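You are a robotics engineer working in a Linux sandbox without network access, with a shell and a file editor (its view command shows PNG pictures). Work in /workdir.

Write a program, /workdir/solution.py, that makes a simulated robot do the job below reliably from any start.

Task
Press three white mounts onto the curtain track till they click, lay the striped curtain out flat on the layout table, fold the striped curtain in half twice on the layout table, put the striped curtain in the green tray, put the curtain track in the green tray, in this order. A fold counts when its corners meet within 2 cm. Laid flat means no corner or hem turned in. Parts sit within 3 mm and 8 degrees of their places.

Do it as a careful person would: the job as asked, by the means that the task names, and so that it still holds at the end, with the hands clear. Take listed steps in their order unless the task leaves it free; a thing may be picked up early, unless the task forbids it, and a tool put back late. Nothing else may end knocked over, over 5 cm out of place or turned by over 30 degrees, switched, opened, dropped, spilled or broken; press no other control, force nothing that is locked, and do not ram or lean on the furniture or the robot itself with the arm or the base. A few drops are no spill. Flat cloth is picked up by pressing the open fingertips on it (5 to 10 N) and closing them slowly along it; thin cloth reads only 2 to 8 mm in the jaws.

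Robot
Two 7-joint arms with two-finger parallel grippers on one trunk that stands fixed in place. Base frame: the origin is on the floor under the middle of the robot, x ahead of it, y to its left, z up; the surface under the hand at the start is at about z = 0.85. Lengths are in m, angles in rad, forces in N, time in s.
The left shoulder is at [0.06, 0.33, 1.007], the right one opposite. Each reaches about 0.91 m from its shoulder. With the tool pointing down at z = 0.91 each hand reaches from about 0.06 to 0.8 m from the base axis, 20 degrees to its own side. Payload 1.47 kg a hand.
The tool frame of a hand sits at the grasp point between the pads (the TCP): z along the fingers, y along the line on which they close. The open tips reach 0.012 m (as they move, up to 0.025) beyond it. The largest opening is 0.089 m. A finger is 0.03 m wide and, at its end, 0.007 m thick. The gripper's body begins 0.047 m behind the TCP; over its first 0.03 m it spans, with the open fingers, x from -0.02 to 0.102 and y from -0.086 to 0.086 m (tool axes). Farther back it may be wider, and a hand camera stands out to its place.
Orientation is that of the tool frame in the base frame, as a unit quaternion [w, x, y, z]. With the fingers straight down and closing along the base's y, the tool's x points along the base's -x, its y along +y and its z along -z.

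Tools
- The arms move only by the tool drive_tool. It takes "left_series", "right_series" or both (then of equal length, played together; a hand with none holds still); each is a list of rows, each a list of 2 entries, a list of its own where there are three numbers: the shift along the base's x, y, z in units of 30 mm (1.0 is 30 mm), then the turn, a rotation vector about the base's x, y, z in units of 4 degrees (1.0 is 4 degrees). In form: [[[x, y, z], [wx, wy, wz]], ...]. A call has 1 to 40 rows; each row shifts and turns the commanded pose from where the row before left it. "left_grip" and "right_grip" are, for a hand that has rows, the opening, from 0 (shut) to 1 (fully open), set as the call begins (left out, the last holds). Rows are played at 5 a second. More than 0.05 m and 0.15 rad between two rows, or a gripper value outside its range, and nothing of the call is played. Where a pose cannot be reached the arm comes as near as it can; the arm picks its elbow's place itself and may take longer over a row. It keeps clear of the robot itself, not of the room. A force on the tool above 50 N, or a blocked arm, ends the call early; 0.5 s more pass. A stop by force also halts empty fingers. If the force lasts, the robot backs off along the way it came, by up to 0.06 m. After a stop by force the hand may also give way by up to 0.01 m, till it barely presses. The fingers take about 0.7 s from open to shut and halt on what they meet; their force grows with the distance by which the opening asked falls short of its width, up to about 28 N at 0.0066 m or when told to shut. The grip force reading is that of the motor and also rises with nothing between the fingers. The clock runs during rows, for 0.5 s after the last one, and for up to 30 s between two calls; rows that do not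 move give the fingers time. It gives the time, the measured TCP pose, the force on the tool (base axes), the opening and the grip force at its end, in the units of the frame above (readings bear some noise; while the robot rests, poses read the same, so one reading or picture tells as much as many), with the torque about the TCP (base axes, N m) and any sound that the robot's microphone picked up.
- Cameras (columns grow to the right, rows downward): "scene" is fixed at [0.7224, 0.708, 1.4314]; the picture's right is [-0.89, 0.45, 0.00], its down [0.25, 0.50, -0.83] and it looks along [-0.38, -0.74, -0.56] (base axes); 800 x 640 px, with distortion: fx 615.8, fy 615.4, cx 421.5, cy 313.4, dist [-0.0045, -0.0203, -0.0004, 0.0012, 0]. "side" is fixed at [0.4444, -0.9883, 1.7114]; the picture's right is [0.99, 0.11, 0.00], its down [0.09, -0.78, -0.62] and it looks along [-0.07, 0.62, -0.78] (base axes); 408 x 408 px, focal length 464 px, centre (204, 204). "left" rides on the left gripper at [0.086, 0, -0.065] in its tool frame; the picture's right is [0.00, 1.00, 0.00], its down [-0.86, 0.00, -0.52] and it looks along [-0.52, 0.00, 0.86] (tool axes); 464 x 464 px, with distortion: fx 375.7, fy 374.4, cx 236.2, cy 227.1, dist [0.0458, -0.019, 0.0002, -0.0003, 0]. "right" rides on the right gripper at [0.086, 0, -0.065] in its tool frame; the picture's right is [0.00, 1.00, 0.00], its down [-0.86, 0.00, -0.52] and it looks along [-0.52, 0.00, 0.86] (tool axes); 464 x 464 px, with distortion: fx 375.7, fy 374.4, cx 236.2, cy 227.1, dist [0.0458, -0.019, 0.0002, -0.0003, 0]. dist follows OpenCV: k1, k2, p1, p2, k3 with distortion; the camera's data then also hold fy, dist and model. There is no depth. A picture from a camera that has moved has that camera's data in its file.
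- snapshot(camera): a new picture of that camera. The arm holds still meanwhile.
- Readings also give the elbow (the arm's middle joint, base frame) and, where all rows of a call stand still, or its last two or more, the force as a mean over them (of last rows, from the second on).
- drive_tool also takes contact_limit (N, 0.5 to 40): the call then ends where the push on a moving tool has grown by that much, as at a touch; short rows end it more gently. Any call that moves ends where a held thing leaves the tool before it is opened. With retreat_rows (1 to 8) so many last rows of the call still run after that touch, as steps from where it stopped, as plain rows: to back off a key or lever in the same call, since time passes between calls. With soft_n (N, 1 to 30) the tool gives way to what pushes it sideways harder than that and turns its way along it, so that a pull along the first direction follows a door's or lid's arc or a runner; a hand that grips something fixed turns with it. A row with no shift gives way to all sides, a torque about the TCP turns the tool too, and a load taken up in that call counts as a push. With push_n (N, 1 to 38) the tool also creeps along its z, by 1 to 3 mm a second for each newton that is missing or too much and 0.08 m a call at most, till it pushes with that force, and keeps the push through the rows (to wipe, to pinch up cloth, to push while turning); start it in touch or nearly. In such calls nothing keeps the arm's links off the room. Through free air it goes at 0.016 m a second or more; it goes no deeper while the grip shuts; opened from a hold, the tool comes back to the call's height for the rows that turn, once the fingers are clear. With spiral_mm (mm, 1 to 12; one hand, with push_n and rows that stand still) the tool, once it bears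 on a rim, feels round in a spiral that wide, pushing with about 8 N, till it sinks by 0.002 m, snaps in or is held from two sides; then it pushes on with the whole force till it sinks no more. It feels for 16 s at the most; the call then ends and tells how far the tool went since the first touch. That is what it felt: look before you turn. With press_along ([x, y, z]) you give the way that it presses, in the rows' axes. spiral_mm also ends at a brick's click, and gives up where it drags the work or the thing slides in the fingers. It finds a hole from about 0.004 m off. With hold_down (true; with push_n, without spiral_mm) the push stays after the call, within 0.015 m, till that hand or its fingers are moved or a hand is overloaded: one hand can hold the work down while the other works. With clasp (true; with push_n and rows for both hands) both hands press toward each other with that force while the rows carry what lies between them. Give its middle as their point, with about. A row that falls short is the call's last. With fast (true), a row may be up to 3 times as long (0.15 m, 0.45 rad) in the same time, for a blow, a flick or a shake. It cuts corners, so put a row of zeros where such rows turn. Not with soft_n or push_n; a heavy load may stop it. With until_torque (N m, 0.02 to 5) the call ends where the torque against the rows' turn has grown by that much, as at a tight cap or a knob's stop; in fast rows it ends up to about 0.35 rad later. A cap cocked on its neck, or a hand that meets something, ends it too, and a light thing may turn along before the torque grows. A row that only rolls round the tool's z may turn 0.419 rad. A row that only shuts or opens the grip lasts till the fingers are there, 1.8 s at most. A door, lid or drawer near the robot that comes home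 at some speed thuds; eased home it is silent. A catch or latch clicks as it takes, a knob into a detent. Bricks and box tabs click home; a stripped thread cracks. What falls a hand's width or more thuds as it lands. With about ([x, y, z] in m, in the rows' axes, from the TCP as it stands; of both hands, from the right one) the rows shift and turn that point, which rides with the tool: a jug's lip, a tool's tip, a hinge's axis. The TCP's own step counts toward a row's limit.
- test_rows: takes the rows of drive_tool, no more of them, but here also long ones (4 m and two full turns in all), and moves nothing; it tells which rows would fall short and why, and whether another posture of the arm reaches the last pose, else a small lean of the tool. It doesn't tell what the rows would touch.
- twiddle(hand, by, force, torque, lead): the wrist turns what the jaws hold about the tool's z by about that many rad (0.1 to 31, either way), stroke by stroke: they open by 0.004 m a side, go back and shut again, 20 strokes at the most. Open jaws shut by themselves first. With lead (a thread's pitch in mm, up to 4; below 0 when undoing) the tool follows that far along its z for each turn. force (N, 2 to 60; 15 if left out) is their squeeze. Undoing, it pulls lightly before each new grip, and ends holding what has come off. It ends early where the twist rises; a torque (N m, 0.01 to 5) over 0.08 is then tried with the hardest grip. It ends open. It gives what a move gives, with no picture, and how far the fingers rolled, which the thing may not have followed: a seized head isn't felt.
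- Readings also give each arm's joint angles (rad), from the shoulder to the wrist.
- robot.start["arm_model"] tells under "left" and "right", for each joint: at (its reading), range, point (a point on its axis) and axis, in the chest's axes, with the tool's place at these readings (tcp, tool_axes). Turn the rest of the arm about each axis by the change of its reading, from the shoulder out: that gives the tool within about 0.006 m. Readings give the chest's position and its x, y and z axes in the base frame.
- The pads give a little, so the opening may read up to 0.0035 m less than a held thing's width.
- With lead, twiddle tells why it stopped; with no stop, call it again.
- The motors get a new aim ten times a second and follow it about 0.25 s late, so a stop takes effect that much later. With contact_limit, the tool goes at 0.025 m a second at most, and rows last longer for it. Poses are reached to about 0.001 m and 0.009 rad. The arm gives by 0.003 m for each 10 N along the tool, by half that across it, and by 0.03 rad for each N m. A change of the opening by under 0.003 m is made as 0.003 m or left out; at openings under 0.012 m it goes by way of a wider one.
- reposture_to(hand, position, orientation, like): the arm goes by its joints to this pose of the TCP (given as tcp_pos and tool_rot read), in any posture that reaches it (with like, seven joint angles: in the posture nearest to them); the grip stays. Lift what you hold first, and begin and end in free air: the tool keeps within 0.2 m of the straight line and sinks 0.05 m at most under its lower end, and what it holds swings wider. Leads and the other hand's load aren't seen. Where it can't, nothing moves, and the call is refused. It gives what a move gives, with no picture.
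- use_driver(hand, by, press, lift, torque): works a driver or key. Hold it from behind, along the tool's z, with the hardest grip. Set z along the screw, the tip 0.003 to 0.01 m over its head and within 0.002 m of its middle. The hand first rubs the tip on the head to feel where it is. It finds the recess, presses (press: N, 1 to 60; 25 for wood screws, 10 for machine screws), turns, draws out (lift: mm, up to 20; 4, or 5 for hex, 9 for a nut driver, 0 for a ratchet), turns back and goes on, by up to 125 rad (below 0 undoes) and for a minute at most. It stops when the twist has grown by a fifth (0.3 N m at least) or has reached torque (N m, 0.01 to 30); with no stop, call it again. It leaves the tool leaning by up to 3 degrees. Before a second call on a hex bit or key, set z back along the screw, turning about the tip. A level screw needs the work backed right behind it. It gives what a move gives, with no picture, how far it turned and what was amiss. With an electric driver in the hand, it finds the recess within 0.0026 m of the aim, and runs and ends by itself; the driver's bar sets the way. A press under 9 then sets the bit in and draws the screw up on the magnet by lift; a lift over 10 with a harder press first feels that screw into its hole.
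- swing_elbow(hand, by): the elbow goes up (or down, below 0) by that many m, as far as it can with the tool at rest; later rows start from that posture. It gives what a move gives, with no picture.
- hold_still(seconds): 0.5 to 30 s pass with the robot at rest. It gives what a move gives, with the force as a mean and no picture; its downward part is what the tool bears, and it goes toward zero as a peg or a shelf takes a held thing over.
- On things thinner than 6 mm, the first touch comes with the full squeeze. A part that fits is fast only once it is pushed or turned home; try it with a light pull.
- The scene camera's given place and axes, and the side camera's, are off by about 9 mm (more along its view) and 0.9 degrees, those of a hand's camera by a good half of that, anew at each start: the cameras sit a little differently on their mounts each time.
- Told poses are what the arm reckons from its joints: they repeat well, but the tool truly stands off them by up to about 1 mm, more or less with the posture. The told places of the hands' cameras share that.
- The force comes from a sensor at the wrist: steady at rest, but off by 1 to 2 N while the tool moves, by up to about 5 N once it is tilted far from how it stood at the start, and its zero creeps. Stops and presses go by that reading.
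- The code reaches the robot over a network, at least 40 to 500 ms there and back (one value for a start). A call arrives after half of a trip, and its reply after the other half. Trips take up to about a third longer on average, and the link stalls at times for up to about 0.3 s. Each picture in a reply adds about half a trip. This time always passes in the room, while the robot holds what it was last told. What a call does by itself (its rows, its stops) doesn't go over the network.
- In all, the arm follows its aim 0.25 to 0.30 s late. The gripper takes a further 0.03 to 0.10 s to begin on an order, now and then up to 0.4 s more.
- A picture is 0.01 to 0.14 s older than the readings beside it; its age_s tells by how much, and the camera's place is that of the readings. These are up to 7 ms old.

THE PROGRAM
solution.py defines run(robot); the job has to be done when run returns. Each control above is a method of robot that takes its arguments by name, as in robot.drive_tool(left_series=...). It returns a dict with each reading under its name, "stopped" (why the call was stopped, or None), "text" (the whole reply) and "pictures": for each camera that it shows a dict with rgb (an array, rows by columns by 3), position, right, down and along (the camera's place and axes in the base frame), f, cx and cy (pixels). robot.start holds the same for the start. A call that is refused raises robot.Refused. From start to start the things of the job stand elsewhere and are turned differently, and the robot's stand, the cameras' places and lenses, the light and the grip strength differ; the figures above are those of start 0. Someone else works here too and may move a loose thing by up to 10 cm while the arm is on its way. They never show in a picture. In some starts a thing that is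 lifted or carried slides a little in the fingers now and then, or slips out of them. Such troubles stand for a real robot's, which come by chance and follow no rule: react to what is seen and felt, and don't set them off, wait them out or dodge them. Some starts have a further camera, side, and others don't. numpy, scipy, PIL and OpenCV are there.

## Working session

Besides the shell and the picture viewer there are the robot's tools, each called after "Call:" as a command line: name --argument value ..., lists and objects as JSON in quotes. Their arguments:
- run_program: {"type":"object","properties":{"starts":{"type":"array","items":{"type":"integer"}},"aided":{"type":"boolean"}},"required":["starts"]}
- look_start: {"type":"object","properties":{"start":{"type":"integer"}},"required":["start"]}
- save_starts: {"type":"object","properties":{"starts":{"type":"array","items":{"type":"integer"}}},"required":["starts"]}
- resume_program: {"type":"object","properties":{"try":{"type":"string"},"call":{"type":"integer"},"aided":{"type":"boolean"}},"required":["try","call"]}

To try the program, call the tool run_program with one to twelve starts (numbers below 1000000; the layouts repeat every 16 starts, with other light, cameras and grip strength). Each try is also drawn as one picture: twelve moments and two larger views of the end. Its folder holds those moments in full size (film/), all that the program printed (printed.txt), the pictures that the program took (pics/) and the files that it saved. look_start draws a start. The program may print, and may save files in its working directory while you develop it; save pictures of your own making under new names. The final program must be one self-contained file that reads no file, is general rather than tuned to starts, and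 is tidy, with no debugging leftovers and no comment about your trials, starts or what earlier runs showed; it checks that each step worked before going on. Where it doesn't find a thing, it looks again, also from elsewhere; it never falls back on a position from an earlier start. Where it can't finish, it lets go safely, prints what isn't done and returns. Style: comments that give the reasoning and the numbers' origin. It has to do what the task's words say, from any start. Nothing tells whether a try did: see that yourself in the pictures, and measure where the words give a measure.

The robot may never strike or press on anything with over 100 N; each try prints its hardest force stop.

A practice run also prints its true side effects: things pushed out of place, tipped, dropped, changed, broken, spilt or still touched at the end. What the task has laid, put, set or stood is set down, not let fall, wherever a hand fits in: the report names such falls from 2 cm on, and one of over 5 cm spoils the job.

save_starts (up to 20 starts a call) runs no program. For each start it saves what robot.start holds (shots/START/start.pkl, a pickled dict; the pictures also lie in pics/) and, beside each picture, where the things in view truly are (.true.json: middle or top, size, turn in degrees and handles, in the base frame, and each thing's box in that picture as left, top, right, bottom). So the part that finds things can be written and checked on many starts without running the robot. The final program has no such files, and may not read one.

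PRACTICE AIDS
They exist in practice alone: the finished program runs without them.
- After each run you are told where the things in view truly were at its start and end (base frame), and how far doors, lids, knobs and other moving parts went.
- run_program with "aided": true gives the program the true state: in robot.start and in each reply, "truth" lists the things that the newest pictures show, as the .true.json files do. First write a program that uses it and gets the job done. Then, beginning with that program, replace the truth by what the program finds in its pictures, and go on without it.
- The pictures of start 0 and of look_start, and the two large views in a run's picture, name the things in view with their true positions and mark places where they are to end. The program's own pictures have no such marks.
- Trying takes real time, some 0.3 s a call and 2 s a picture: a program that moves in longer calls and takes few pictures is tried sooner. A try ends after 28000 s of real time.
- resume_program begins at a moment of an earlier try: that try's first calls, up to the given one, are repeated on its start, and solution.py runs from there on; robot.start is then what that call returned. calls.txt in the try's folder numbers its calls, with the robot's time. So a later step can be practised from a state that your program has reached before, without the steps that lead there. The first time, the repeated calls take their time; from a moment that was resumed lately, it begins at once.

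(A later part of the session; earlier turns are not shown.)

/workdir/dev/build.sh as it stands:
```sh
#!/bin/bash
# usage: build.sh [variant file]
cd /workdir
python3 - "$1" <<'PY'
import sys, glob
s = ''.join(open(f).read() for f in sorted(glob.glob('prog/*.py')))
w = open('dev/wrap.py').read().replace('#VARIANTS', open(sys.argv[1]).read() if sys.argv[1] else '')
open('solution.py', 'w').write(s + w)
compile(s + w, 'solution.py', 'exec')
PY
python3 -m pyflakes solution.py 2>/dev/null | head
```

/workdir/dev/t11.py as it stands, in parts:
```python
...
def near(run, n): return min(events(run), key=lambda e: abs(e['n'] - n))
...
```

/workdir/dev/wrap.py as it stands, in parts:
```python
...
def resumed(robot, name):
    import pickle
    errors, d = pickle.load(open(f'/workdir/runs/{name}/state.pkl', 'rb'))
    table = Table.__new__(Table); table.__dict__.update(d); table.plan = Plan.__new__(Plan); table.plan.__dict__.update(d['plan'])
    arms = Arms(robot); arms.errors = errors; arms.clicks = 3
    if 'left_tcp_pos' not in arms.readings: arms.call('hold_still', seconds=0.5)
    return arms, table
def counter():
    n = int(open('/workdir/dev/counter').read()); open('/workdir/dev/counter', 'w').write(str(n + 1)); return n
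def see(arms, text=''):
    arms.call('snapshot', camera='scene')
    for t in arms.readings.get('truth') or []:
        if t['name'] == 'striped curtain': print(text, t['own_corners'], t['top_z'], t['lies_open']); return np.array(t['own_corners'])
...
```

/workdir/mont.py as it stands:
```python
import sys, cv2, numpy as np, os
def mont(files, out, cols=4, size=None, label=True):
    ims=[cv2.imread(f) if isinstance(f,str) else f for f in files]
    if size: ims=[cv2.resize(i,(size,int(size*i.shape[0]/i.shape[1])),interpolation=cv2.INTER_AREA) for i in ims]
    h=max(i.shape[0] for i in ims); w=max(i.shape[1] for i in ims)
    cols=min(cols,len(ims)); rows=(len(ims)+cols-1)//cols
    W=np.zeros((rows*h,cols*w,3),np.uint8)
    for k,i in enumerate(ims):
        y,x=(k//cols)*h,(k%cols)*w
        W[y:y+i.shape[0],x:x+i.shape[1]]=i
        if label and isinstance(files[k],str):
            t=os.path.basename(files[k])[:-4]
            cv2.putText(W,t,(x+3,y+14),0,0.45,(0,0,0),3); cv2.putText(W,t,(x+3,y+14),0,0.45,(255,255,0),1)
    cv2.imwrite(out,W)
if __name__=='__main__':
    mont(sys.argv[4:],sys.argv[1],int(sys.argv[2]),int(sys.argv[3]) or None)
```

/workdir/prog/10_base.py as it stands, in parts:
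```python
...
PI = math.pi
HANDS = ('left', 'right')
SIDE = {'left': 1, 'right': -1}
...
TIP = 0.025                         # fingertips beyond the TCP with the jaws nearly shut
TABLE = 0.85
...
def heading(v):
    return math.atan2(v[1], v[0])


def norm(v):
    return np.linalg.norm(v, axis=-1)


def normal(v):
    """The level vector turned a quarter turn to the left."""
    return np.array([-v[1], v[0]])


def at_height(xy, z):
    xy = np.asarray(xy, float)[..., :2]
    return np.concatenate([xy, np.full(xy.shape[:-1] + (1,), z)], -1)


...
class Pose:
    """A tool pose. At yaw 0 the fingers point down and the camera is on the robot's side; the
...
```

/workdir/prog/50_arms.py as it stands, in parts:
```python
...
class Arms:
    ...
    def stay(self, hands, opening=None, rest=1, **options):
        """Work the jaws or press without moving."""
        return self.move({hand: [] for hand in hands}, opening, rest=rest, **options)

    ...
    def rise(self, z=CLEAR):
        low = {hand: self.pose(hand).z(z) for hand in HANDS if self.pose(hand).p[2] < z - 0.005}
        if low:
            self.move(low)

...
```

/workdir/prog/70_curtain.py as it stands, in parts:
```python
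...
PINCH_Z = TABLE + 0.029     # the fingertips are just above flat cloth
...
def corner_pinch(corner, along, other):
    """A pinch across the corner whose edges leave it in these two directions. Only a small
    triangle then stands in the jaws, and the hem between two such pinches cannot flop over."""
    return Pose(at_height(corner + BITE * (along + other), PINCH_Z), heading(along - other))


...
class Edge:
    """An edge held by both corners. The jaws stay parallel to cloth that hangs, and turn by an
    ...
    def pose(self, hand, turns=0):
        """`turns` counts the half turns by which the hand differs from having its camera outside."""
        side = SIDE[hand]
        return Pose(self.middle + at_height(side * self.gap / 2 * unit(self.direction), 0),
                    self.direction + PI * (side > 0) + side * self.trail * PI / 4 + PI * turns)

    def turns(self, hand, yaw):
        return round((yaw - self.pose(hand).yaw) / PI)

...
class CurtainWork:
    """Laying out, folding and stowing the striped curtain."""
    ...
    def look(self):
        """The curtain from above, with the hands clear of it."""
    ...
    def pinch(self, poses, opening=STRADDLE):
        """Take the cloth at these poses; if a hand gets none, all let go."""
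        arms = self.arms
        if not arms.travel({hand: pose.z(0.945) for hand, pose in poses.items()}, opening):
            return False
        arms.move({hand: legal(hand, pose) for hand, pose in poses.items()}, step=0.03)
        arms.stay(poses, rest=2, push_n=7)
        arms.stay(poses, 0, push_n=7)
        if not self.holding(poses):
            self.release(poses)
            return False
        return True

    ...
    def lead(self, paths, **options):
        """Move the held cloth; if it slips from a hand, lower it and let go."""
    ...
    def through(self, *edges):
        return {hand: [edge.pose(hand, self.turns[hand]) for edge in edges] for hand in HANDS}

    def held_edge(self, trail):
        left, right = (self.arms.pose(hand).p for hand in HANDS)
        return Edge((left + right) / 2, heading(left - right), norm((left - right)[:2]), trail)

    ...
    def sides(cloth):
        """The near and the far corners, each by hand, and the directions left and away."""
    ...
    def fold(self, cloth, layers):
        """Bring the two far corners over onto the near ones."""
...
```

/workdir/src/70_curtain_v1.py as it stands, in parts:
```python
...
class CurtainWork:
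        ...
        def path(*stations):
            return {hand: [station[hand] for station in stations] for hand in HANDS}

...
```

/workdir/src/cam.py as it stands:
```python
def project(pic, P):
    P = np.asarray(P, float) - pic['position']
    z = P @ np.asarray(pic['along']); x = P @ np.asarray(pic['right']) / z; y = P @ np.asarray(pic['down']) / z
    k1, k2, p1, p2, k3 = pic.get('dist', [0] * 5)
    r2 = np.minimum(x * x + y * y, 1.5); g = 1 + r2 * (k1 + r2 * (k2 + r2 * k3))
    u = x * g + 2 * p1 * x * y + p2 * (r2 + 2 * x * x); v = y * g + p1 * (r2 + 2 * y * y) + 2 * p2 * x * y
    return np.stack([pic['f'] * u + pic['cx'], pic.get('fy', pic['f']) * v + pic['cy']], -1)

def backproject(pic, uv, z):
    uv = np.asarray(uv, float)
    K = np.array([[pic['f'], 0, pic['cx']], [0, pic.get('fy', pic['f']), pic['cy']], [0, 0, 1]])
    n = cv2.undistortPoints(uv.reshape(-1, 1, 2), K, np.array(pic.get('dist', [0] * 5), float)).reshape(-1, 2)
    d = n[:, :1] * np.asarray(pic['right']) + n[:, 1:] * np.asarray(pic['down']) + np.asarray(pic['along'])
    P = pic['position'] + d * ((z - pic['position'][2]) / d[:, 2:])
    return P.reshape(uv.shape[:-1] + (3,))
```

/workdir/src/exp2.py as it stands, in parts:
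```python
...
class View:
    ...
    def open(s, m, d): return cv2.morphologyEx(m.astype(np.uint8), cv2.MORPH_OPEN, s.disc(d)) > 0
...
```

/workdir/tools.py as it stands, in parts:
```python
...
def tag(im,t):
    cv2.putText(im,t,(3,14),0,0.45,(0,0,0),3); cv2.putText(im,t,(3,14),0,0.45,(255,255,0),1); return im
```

View /workdir/view/m.png

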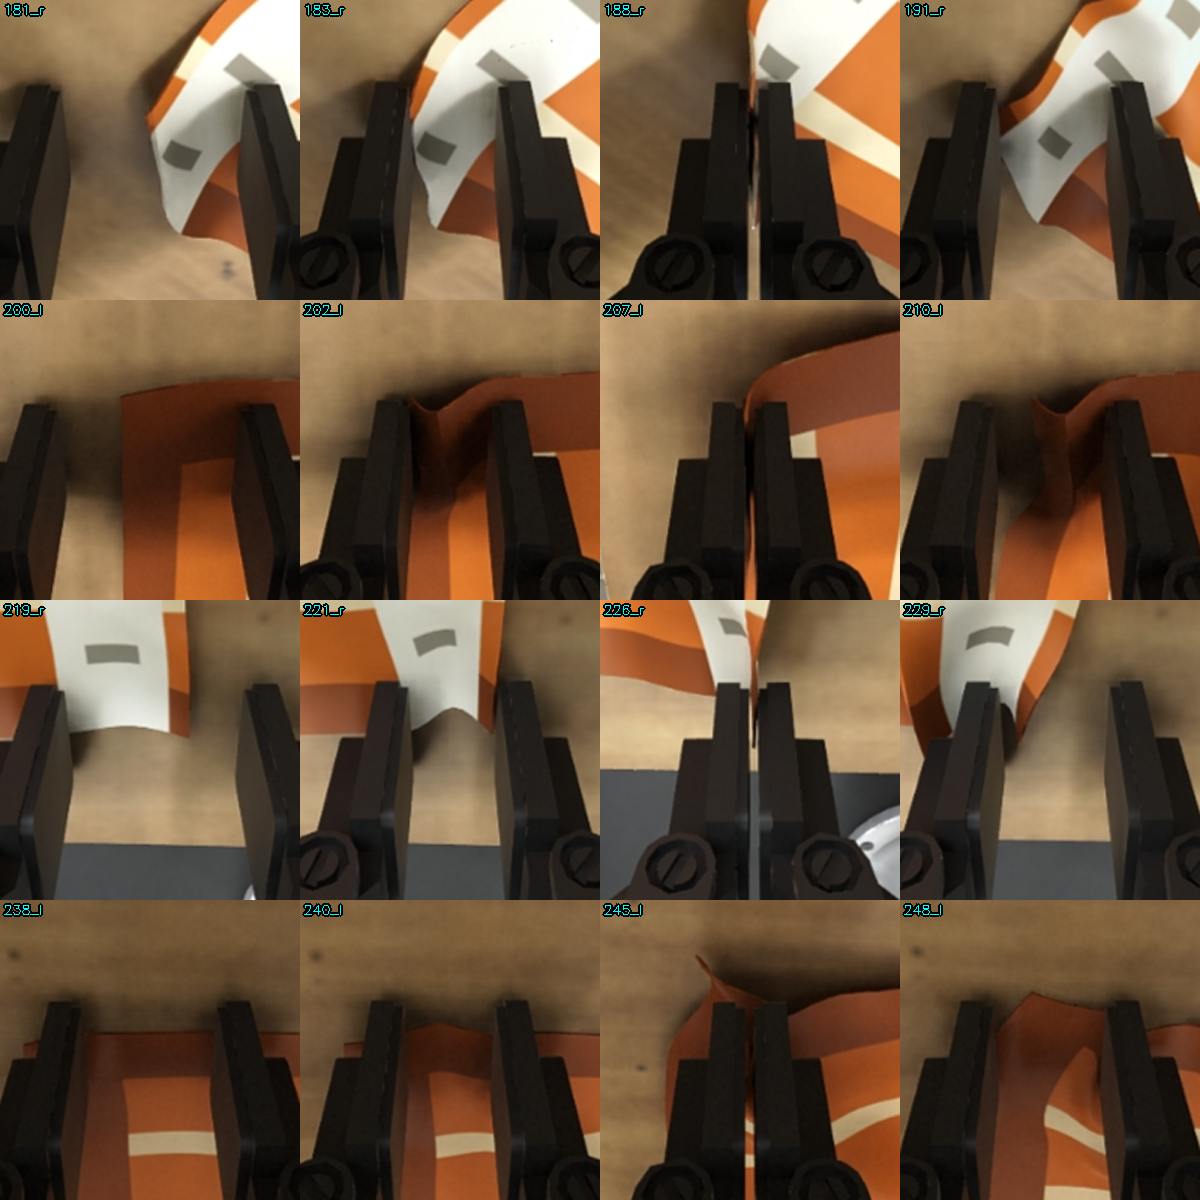

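```bash
cd /workdir && python3 - <<'EOF'
s = open('prog/70_curtain.py').read()
s = s.replace("        arms.stay(poses, 0, push_n=7)\n", "        arms.stay(poses, 0, rest=4, push_n=7)\n")
open('prog/70_curtain.py', 'w').write(s)
EOF
cd dev; echo 0 > counter; cat > var3.py <<'EOF'
def hangfold(W, cloth, diag):
    arms = W.arms; near, far, left, away = W.sides(cloth); L = norm(far['left'] - near['left'])
    if diag: poses = {h: corner_pinch(near[h], -SIDE[h] * left, away) for h in HANDS}
    else: poses = {h: Pose(at_height(near[h] - SIDE[h] * 0.017 * left + 0.006 * away, PINCH_Z), heading(-SIDE[h] * left)) for h in HANDS}
    if not W.pinch(poses): raise GiveUp
    start = W.held_edge(-diag); W.turns = {h: start.turns(h, arms.pose(h).yaw) for h in HANDS}
    gap = start.gap + 0.004
    E = lambda x, z, trail=0: Edge(np.array([x, 0, z + TIP]), PI / 2, gap, trail * diag)
    top = TABLE + L - 0.01
    W.lead(W.through(E(0.36, 0.95), E(0.42, 1.1), E(0.4, top), E(0.27, top)), rest=3)
    W.lead(W.through(E(0.42, top - 0.13), E(0.56, TABLE + L * 0.4), E(0.5, TABLE + L * 0.4), E(0.42, TABLE + L * 0.3))); c = see(arms, 'half')
    for h in HANDS: arms.look(h)
    low = c[c[:, 2] < 0.88]; low = low[np.argsort(-low[:, 1])]; across = (low[0] - low[1])[:2]
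    end = Edge(at_height(low.mean(0)[:2] - 0.022 * normal(across) / norm(across), TABLE + TIP + 0.014), heading(across), gap, -diag)
    W.lead(W.through(replace(end, middle=end.middle + [0.01, 0, 0.025]), end)); see(arms, 'held')
    arms.stay(HANDS, 0.06); arms.rise()
def run(robot):
    global corner_pinch
    arms, table = resumed(robot, '007_start10'); W = CurtainWork(arms, table); W.near = np.array([0.5, 0]); V = counter()
    cloth = W.look()
    if V == 1: corner_pinch = lambda corner, along, other: Pose(at_height(corner + 0.017 * along + 0.003 * other, PINCH_Z), heading(along - other))
    if V < 2: W.fold(cloth, 1)
    else: hangfold(W, cloth, V - 2)
    see(arms, 'end'); W.look()
EOF
./build.sh dev/var3.py
```

```text
(no output)
```

Call:
resume_program --try "007_start10" --call 142 --aided true

```text
start 10: the program ran to its end; ended at 224 s after 14 calls; force stops 0; side effects: none; picture: runs/021_start10/film.png
truly, at the start (base frame, m): curtain track middle [0.658, -0.145, 0.86], turned -166.0 degrees; track mount middle [0.698, 0.057, 0.861], turned -150.0 degrees; track mount middle [0.616, 0.248, 0.861], turned 143.0 degrees; track mount middle [0.574, -0.012, 0.861], turned -86.0 degrees; striped curtain middle [0.457, 0.256, 0.868], its own corners [[0.441, 0.374, 0.851], [0.349, 0.249, 0.851], [0.572, 0.192, 0.851], [0.522, 0.348, 0.851]], 26% lying open; layout table top [0.54, -0.1, 0.85], turned -90.0 degrees; green tray top [0.485, -0.48, 0.854], turned -90.0 degrees
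truly, at the end (base frame, m): curtain track middle [0.74, -0.405, 0.86], turned -90.0 degrees; track mount middle [0.739, -0.29, 0.873], turned -120.0 degrees; track mount middle [0.74, -0.52, 0.873], turned 159.0 degrees; track mount middle [0.74, -0.405, 0.873], turned 64.0 degrees; striped curtain middle [0.375, 0.014, 0.852], its own corners [[0.277, 0.161, 0.863], [0.291, 0.176, 0.851], [0.294, -0.158, 0.851], [0.293, -0.151, 0.865]], 49% lying open; layout table top [0.54, -0.1, 0.85], turned -90.0 degrees; green tray top [0.485, -0.48, 0.854], turned -90.0 degrees; kit tray middle [0.485, -0.48, 0.867], turned -90.0 degrees
end [[0.277, 0.161, 0.863], [0.291, 0.176, 0.851], [0.294, -0.158, 0.851], [0.293, -0.151, 0.865]] 0.865 0.49
```

Call:
resume_program --try "007_start10" --call 142 --aided true

```text
start 10: the program ran to its end; ended at 224 s after 14 calls; force stops 0; side effects: none; picture: runs/022_start10/film.png
truly, at the start (base frame, m): curtain track middle [0.658, -0.145, 0.86], turned -166.0 degrees; track mount middle [0.698, 0.057, 0.861], turned -150.0 degrees; track mount middle [0.616, 0.248, 0.861], turned 143.0 degrees; track mount middle [0.574, -0.012, 0.861], turned -86.0 degrees; striped curtain middle [0.457, 0.256, 0.868], its own corners [[0.441, 0.374, 0.851], [0.349, 0.249, 0.851], [0.572, 0.192, 0.851], [0.522, 0.348, 0.851]], 26% lying open; layout table top [0.54, -0.1, 0.85], turned -90.0 degrees; green tray top [0.485, -0.48, 0.854], turned -90.0 degrees
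truly, at the end (base frame, m): curtain track middle [0.74, -0.405, 0.86], turned -90.0 degrees; track mount middle [0.739, -0.29, 0.873], turned -120.0 degrees; track mount middle [0.74, -0.52, 0.873], turned 159.0 degrees; track mount middle [0.74, -0.405, 0.873], turned 64.0 degrees; striped curtain middle [0.383, -0.011, 0.852], its own corners [[0.281, 0.152, 0.858], [0.297, 0.155, 0.851], [0.28, -0.177, 0.852], [0.295, -0.174, 0.864]], 50% lying open; layout table top [0.54, -0.1, 0.85], turned -90.0 degrees; green tray top [0.485, -0.48, 0.854], turned -90.0 degrees; kit tray middle [0.485, -0.48, 0.867], turned -90.0 degrees
end [[0.281, 0.152, 0.858], [0.297, 0.155, 0.851], [0.28, -0.177, 0.852], [0.295, -0.174, 0.864]] 0.866 0.5
```

Call:
resume_program --try "007_start10" --call 142 --aided true

```text
start 10: the program ran to its end; ended at 213 s after 9 calls; force stops 0; side effects: none; picture: runs/023_start10/film.png
truly, at the start (base frame, m): curtain track middle [0.658, -0.145, 0.86], turned -166.0 degrees; track mount middle [0.698, 0.057, 0.861], turned -150.0 degrees; track mount middle [0.616, 0.248, 0.861], turned 143.0 degrees; track mount middle [0.574, -0.012, 0.861], turned -86.0 degrees; striped curtain middle [0.457, 0.256, 0.868], its own corners [[0.441, 0.374, 0.851], [0.349, 0.249, 0.851], [0.572, 0.192, 0.851], [0.522, 0.348, 0.851]], 26% lying open; layout table top [0.54, -0.1, 0.85], turned -90.0 degrees; green tray top [0.485, -0.48, 0.854], turned -90.0 degrees
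truly, at the end (base frame, m): curtain track middle [0.74, -0.405, 0.86], turned -90.0 degrees; track mount middle [0.739, -0.29, 0.873], turned -120.0 degrees; track mount middle [0.74, -0.52, 0.873], turned 159.0 degrees; track mount middle [0.74, -0.405, 0.873], turned 64.0 degrees; striped curtain middle [0.474, -0.008, 0.851], its own corners [[0.676, 0.161, 0.851], [0.279, 0.142, 0.851], [0.277, -0.182, 0.852], [0.677, -0.168, 0.851]], 95% lying open; layout table top [0.54, -0.1, 0.85], turned -90.0 degrees; green tray top [0.485, -0.48, 0.854], turned -90.0 degrees; kit tray middle [0.485, -0.48, 0.867], turned -90.0 degrees
un
    try: _run(PROXY)
         ~~~~^^^^^^^
  File "solution.py", line 1468, in run
    else: hangfold(W, cloth, V - 2)
          ~~~~~~~~^^^^^^^^^^^^^^^^^
  File "solution.py", line 1450, in hangfold
    if not W.pinch(poses): raise GiveUp
                           ^^^^^^^^^^^^
<run_path>.GiveUp
```

Call:
resume_program --try "007_start10" --call 142 --aided true

```text
start 10: the program ran to its end; ended at 229 s after 19 calls; force stops 0; side effects: none; picture: runs/024_start10/film.png
truly, at the start (base frame, m): curtain track middle [0.658, -0.145, 0.86], turned -166.0 degrees; track mount middle [0.698, 0.057, 0.861], turned -150.0 degrees; track mount middle [0.616, 0.248, 0.861], turned 143.0 degrees; track mount middle [0.574, -0.012, 0.861], turned -86.0 degrees; striped curtain middle [0.457, 0.256, 0.868], its own corners [[0.441, 0.374, 0.851], [0.349, 0.249, 0.851], [0.572, 0.192, 0.851], [0.522, 0.348, 0.851]], 26% lying open; layout table top [0.54, -0.1, 0.85], turned -90.0 degrees; green tray top [0.485, -0.48, 0.854], turned -90.0 degrees
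truly, at the end (base frame, m): curtain track middle [0.74, -0.405, 0.86], turned -90.0 degrees; track mount middle [0.739, -0.29, 0.873], turned -120.0 degrees; track mount middle [0.74, -0.52, 0.873], turned 159.0 degrees; track mount middle [0.74, -0.405, 0.873], turned 64.0 degrees; striped curtain middle [0.373, 0.006, 0.853], its own corners [[0.267, 0.169, 0.858], [0.28, 0.163, 0.853], [0.298, -0.157, 0.852], [0.285, -0.161, 0.863]], 49% lying open; layout table top [0.54, -0.1, 0.85], turned -90.0 degrees; green tray top [0.485, -0.48, 0.854], turned -90.0 degrees; kit tray middle [0.485, -0.48, 0.867], turned -90.0 degrees
half [[0.273, 0.169, 0.858], [0.414, 0.154, 0.969], [0.419, -0.154, 0.973], [0.283, -0.16, 0.863]] 0.98 0.53
held [[0.268, 0.169, 0.857], [0.293, 0.164, 0.859], [0.305, -0.152, 0.864], [0.285, -0.161, 0.863]] 0.872 0.49
end [[0.267, 0.169, 0.858], [0.28, 0.163, 0.853], [0.298, -0.157, 0.852], [0.285, -0.161, 0.863]] 0.868 0.49
```

```bash
cd /workdir/dev && cat > last.py <<'EOF'
# last.py run:-i ... crops of given pictures
import sys, glob, cv2, os
sys.path.insert(0, '/workdir')
from mont import mont
from tools import tag
ims = []
for a in sys.argv[1:]:
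    run, idx = a.split(':'); fs = sorted(glob.glob(f'/workdir/runs/{run}*/pics/*.png'))
    for i in idx.split(','):
        f = fs[int(i)]; im = cv2.imread(f)
        im = im[130:410, 250:610] if 'scene' in f else im[90:370, 52:412]
        ims.append(tag(im.copy(), run + ' ' + os.path.basename(f)[:5]))
mont(ims, '/workdir/view/m.png', 4)
EOF
python3 last.py 021:-2,-1 022:-2,-1 023:-6,-3,-2,-1 024:-6,-3,-2,-1
```

```text
Traceback (most recent call last):
  File "/workdir/dev/last.py", line 10, in <module>
    f = fs[int(i)]; im = cv2.imread(f)
        ~~^^^^^^^^
IndexError: list index out of range
```

View /workdir/view/m.png

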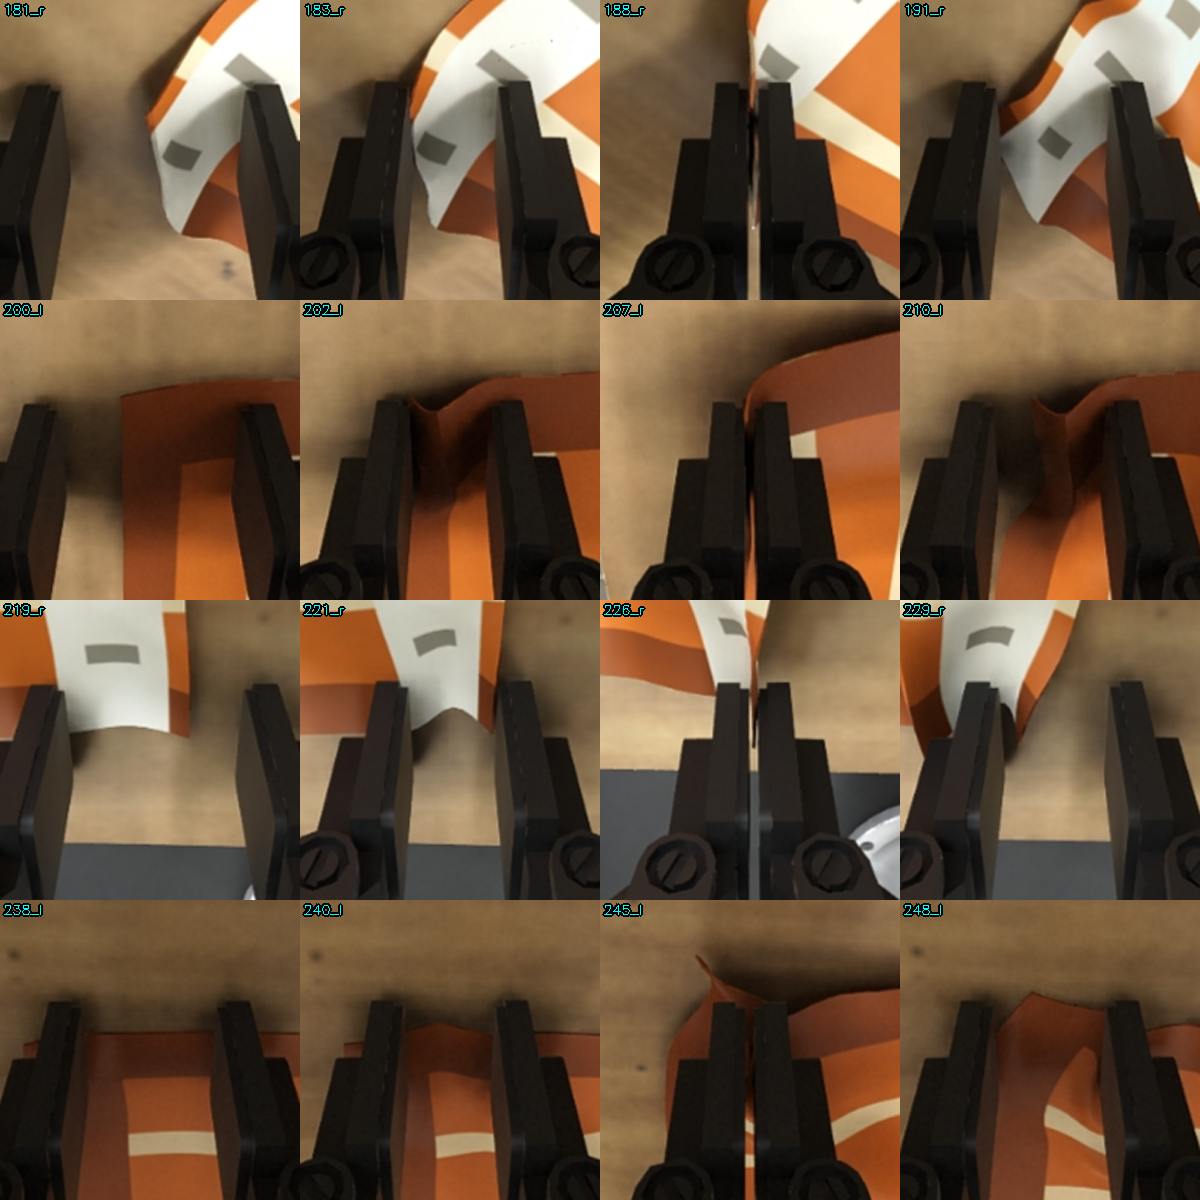

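```bash
cd /workdir; ls; wc -l prog/*.py dev/*.py; ls tries 2>/dev/null | tail -30
```

```text
dev
mont.py
pics
prog
runs
shots
solution.py
src
start0
summ.py
tools.py
view
  124 prog/10_base.py
  190 prog/20_pictures.py
  166 prog/30_parts.py
  164 prog/40_cloth.py
  140 prog/50_arms.py
  306 prog/60_track.py
  282 prog/70_curtain.py
   14 prog/80_run.py
   57 dev/cal_test.py
   10 dev/jaw.py
   13 dev/last.py
   30 dev/ls.py
    8 dev/mk_state.py
   70 dev/off.py
   14 dev/sc.py
   10 dev/stages.py
   11 dev/t1.py
   19 dev/t10.py
    7 dev/t11.py
   13 dev/t12.py
   13 dev/t13.py
   10 dev/t2.py
    6 dev/t3.py
   14 dev/t4.py
   20 dev/t5.py
   18 dev/t6.py
    9 dev/t7.py
    8 dev/t8.py
    9 dev/t9.py
   16 dev/var1.py
   12 dev/var2.py
   24 dev/var3.py
   70 dev/wrap.py
    9 dev/z.py
 1886 total
```

```bash
cd /workdir; cat prog/10_base.py prog/20_pictures.py
```

```text
"""Fit three mounts to a curtain track, lay out and fold a curtain, and put both in the tray.

All looking is done with the two hand cameras, which are first calibrated on the grain of the
table. Every step is a loop of look, act, look again, so whatever slips or is moved is simply
found anew. Sizes of things were measured in the pictures; those of the robot are from its data.
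"""
import math
from dataclasses import dataclass, replace

import cv2
import numpy as np
from scipy.optimize import least_squares
from scipy.spatial.transform import Rotation

PI = math.pi
HANDS = ('left', 'right')
SIDE = {'left': 1, 'right': -1}
OTHER = {'left': 'right', 'right': 'left'}
SHOULDER = {'left': np.array([0.06, 0.33, 1.007]), 'right': np.array([0.06, -0.33, 1.007])}
OPEN = 0.089                        # widest opening of the jaws
TIP = 0.025                         # fingertips beyond the TCP with the jaws nearly shut
TABLE = 0.85

MOUNT_HEIGHT, MOUNT_HEAD = 0.022, 0.026
TRACK_LENGTH, TRACK_WIDTH, TRACK_TOP = 0.312, 0.018, TABLE + 0.012
STUD_PITCH, STUD_HEIGHT, STUD_WIDTH = 0.115, 0.008, 0.0055
CLOTH_LONG, CLOTH_SHORT = 0.40, 0.32    # the white tape runs along a long edge
TRAY_SIZE, TRAY_RIM, TRAY_FLOOR = (0.37, 0.28), TABLE + 0.035, TABLE + 0.004


class GiveUp(Exception):
    """A step could not be done, even after trying again."""


# ---------------------------------------------------------------------------------- geometry

def wrap(angle):
    return (angle + PI) % (2 * PI) - PI


def unit(angle):
    return np.array([math.cos(angle), math.sin(angle)])


def heading(v):
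    return math.atan2(v[1], v[0])


def norm(v):
    return np.linalg.norm(v, axis=-1)


def normal(v):
    """The level vector turned a quarter turn to the left."""
    return np.array([-v[1], v[0]])


def at_height(xy, z):
    xy = np.asarray(xy, float)[..., :2]
    return np.concatenate([xy, np.full(xy.shape[:-1] + (1,), z)], -1)


@dataclass
class Pose:
    """A tool pose. At yaw 0 the fingers point down and the camera is on the robot's side; the
    tool is then tilted so that the fingers point along `lean`, whose length is the angle."""
    p: np.ndarray
    yaw: float
    lean: np.ndarray = (0.0, 0.0)

    def __post_init__(self):
        self.p, self.lean = np.array(self.p, float), np.array(self.lean, float)

    def axes(self):
        tilt = Rotation.from_rotvec([self.lean[1], -self.lean[0], 0])
        return (tilt * Rotation.from_rotvec([0, 0, self.yaw])).as_matrix() @ np.diag([-1., 1., -1.])

    def toward(self, other, t):
        return Pose(self.p + t * (other.p - self.p), self.yaw + t * (other.yaw - self.yaw),
                    self.lean + t * (other.lean - self.lean))

    def at(self, p):
        return replace(self, p=p)

    def z(self, z):
        return self.at(at_height(self.p, z))

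    def up(self, dz):
        return self.z(self.p[2] + dz)

    def drawn_back(self, distance):
        """Moved back along the fingers."""
        return self.at(self.p - distance * self.axes()[:, 2])


def azimuth(hand, p):
    return heading(np.asarray(p)[:2] - SHOULDER[hand][:2])


def legal(hand, pose):
    """The same pose with its yaw in the one turn that the last joint allows. That turn begins
    at the arm's azimuth; crossing its end would swing the elbow down onto the table."""
    start = azimuth(hand, pose.p)
    return replace(pose, yaw=start + SIDE[hand] * ((SIDE[hand] * (pose.yaw - start)) % (2 * PI)))


def yaw_room(hand, pose):
    """How far the last joint is from its limit, in rad."""
    return abs(wrap(pose.yaw - azimuth(hand, pose.p)))


def reach_room(hand, pose):
    """Reach to spare, in m. By the arm model the wrist centre lies 0.247 behind the TCP and
    0.076 toward the shoulder, and gets at most 0.649 from the shoulder."""
    along = pose.axes()[:, 2]
    wrist = pose.p - 0.247 * along - SHOULDER[hand]
    outward = wrist - along * (wrist @ along)
    return 0.649 - norm(wrist - 0.076 * outward / norm(outward))


def feasible(hand, *poses):
    return all(reach_room(hand, p) > 0.008 and yaw_room(hand, p) > 0.45 for p in poses)


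# ---------------------------------------------------------------------------------- pictures

class Picture:
    """A hand camera's picture, with its geometry and its colours relative to the table's wood.

    Colour is kept as log(R/G) and log(G/B): these hardly change in shadow, and taking off the
    wood's own values removes the camera's colour cast.
    """

    def __init__(self, data, tool, opening, error=np.zeros(6)):
        self.told = np.array(data['position'], float), np.array(
            [data['right'], data['down'], data['along']], float).T
        self.lens = np.array([[data['f'], 0, data['cx']],
                              [0, data.get('fy', data['f']), data['cy']], [0, 0, 1]], float)
        self.dist = np.array(data.get('dist', [0] * 5), float)
        self.tool, self.opening = tool, opening
        self.correct(error)
        rgb = cv2.GaussianBlur(np.asarray(data['rgb'], np.float32), (0, 0), 0.7) + 4
        self.light = np.log(rgb.mean(2))
        red, yellow = np.log(rgb[..., 0] / rgb[..., 1]), np.log(rgb[..., 1] / rgb[..., 2])
        # Wood reads about (0.22, 0.35) and fills most of any view; home in on its own value.
        wood = np.array([0.22, 0.35])
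        for spread in (0.2, 0.12, 0.08):
            near = (abs(red - wood[0]) < spread) & (abs(yellow - wood[1]) < 1.4 * spread)
            if near.any():
                wood = np.median(red[near]), np.median(yellow[near])
        self.red, self.yellow = red - np.float32(wood[0]), yellow - np.float32(wood[1])
        self.light -= np.median(self.light[near] if near.any() else self.light)

    def correct(self, error):
        """Apply the camera's mounting error: a shift and a turn in its own axes."""
        position, axes = self.told
        self.position = position + axes @ error[:3]
        self.axes = axes @ Rotation.from_rotvec(error[3:]).as_matrix()

    def pixel(self, points):
        q = (np.asarray(points, float) - self.position) @ self.axes
        depth = np.maximum(q[..., 2], 1e-3)
        x, y = q[..., 0] / depth, q[..., 1] / depth
        k1, k2, p1, p2, k3 = self.dist
        r2 = np.minimum(x * x + y * y, 1.5)     # the lens model only holds inside the picture
        gain = 1 + r2 * (k1 + r2 * (k2 + r2 * k3))
        u = x * gain + 2 * p1 * x * y + p2 * (r2 + 2 * x * x)
        v = y * gain + p1 * (r2 + 2 * y * y) + 2 * p2 * x * y
        return np.stack([u, v], -1) * np.diag(self.lens)[:2] + self.lens[:2, 2]

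    def point(self, pixels, z):
        """Where the rays of these pixels (n by 2) meet the level z."""
        flat = cv2.undistortPoints(np.asarray(pixels, float)[:, None], self.lens, self.dist)[:, 0]
        rays = at_height(flat, 1.0) @ self.axes.T
        return (self.position + rays * (z - self.position[2]) / rays[:, 2:])[:, :2]

    def clear(self):
        """1 where the view is not hidden by the hand's own fingers and their links."""
        mask = np.ones(self.light.shape, np.uint8)
        half, tip = self.opening / 2, TIP + 0.001 - 1.64 * self.opening ** 2
        for side in (-1, 1):
            hull = [[x, side * y, z] for x in (-0.016, 0.016) for y, z in (
                (half - 0.001, tip), (half + 0.009, tip), (half - 0.001, -0.05),
                (half + 0.018, tip - 0.03), (half + 0.045, -0.05))]
            outline = self.pixel(self.tool.p + np.array(hull) @ self.tool.axes().T)
            cv2.fillConvexPoly(mask, cv2.convexHull(outline.round().astype(np.int32)), 0)
        return mask


class Plan:
    """Pictures redrawn from straight above on the level z, in a grid that is turned by `turn`
    about `origin`. Each cell comes from the picture that sees it most steeply."""

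    def __init__(self, pictures, z, cell, origin, half_size, turn=0.0):
        self.cell, self.origin = cell, np.asarray(origin, float)[:2]
        self.frame = np.array([unit(turn), normal(unit(turn))])
        self.middle = np.round(np.broadcast_to(half_size, 2) / cell).astype(int)
        shape = tuple(2 * self.middle + 1)
        self.xy = self.place(np.stack(np.indices(shape), -1))
        self.light, self.red, self.yellow = np.zeros((3,) + shape, np.float32)
        best = np.full(shape, np.inf)
        for picture in pictures:
            uv = picture.pixel(at_height(self.xy, z)).astype(np.float32)
            warp = lambda image: cv2.remap(image, uv[..., 0], uv[..., 1], cv2.INTER_LINEAR)
            off = norm(self.xy - picture.position[:2])
            use = (warp(picture.clear().astype(np.float32)) > 0.99) & (off < best)
            best[use] = off[use]
            for name in ('light', 'red', 'yellow'):
                getattr(self, name)[use] = warp(getattr(picture, name))[use]
        self.seen = np.isfinite(best)
        # White, grey and black read about (-0.17, -0.27): `pale` is 1 there and 0 on wood.
        self.pale = -(self.red + self.yellow) / 0.44
        self.wood = self.seen & (abs(self.red) < 0.11) & (abs(self.pale) < 0.55) \
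            & (self.light > -1.1)
        self.grey = np.clip((self.pale - 0.3) / 0.4, 0, 1) * self.seen \
            * (self.pale < 2) * (self.red > -0.42) * (self.red < 0.05)

    def place(self, index):
        return self.origin + (np.asarray(index) - self.middle) * self.cell @ self.frame

    def index(self, xy):
        return (np.asarray(xy)[..., :2] - self.origin) @ self.frame.T / self.cell + self.middle

    def sample(self, image, xy):
        index = self.index(xy).astype(np.float32)
        rows = index.reshape(-1, index.shape[-2] if index.ndim > 1 else 1, 2)
        values = cv2.remap(image.astype(np.float32), rows[..., 1], rows[..., 0], cv2.INTER_LINEAR)
        return values.reshape(index.shape[:-1])

    def morph(self, mask, operation, diameter):
        size = int(round(diameter / self.cell)) | 1
        disc = cv2.getStructuringElement(cv2.MORPH_ELLIPSE, (size, size))
        return cv2.morphologyEx(mask.astype(np.uint8), operation, disc) > 0

    def opened(self, mask, diameter):
        return self.morph(mask, cv2.MORPH_OPEN, diameter)

    def closed(self, mask, diameter):
        return self.morph(mask, cv2.MORPH_CLOSE, diameter)

    def distance(self, mask):
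        """Distance from each cell to the mask, in m."""
        return cv2.distanceTransform((~mask).astype(np.uint8), cv2.DIST_L2, 5) * self.cell

    def blurred(self, image, sigma):
        return cv2.GaussianBlur(image.astype(np.float32), (0, 0), sigma / self.cell)


def peak(scores):
    """The index of the highest score, to a fraction of a cell, and that score."""
    top = np.unravel_index(scores.argmax(), scores.shape)
    index = np.array(top, float)
    for axis, i in enumerate(top):
        if 0 < i < scores.shape[axis] - 1:
            low, mid, high = (scores[top[:axis] + (i + k,) + top[axis + 1:]] for k in (-1, 0, 1))
            index[axis] += 0.5 * (low - high) / min(low - 2 * mid + high, -1e-9)
    return index, scores[top]


def largest(mask):
    count, labels, stats, _ = cv2.connectedComponentsWithStats(mask.astype(np.uint8))
    return labels == 1 + np.argmax(stats[1:, cv2.CC_STAT_AREA]) if count > 1 else mask


def match_grain(pictures, search):
    """Spots of the table's grain seen in two pictures: (i, j, pixels in i, pixels in j)."""
    half, plans = 16, []       # patches of 33 mm hold a knot or two
    for picture in pictures:
        plan = Plan([picture], TABLE, 0.001, (0.52, 0.05), (0.33, 0.5))
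        grain = plan.blurred(plan.light, 0.001) - plan.blurred(plan.light, 0.004)
        flat = plan.distance(plan.opened(~plan.wood, 0.005)) > 0.022
        plans.append((grain, flat))
    reach, matches = half + search, []
    inner = np.zeros_like(flat)
    inner[reach:-reach, reach:-reach] = True
    for i, (grain, flat) in enumerate(plans):
        for j, (other, other_flat) in enumerate(plans[:i]):
            spots = cv2.goodFeaturesToTrack(grain, 40, 0.01, 15, blockSize=7,
                                            mask=(flat & other_flat & inner).astype(np.uint8))
            pairs = []
            for col, row in [] if spots is None else spots[:, 0].astype(int):
                cut = lambda image, n: image[row - n:row + n + 1, col - n:col + n + 1]
                shift, score = peak(cv2.matchTemplate(cut(other, reach), cut(grain, half),
                                                      cv2.TM_CCOEFF_NORMED))
                if score > 0.7 and abs(shift - search).max() < search:
                    pairs.append([[row, col], [row, col] + shift - search])
            if len(pairs) > 2:
                spots = at_height(plan.place(pairs), TABLE)
                matches.append((i, j, pictures[i].pixel(spots[:, 0]),
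                                pictures[j].pixel(spots[:, 1])))
    return matches


def camera_errors(shots):
    """Mounting errors of the hand cameras that make all (hand, picture) agree about the table."""
    pictures = [picture for _, picture in shots]
    spread = np.tile([0.005] * 3 + [0.009] * 3, 2)      # as the robot's data give it

    def misfit(errors):
        for hand, picture in shots:
            picture.correct(errors.reshape(2, 6)[HANDS.index(hand)])
        gaps = [(pictures[i].point(a, TABLE) - pictures[j].point(b, TABLE)).ravel() / 0.0005
                for i, j, a, b in matches]
        return np.concatenate(gaps + [errors / spread])

    errors = np.zeros(12)
    for search in (28, 5):                              # mm: first wide, then fine
        matches = match_grain(pictures, search)
        for loss in ('soft_l1', 'cauchy'):
            errors = least_squares(misfit, errors, loss=loss, x_scale=spread).x
        misfit(errors)
    return dict(zip(HANDS, errors.reshape(2, 6)))
```

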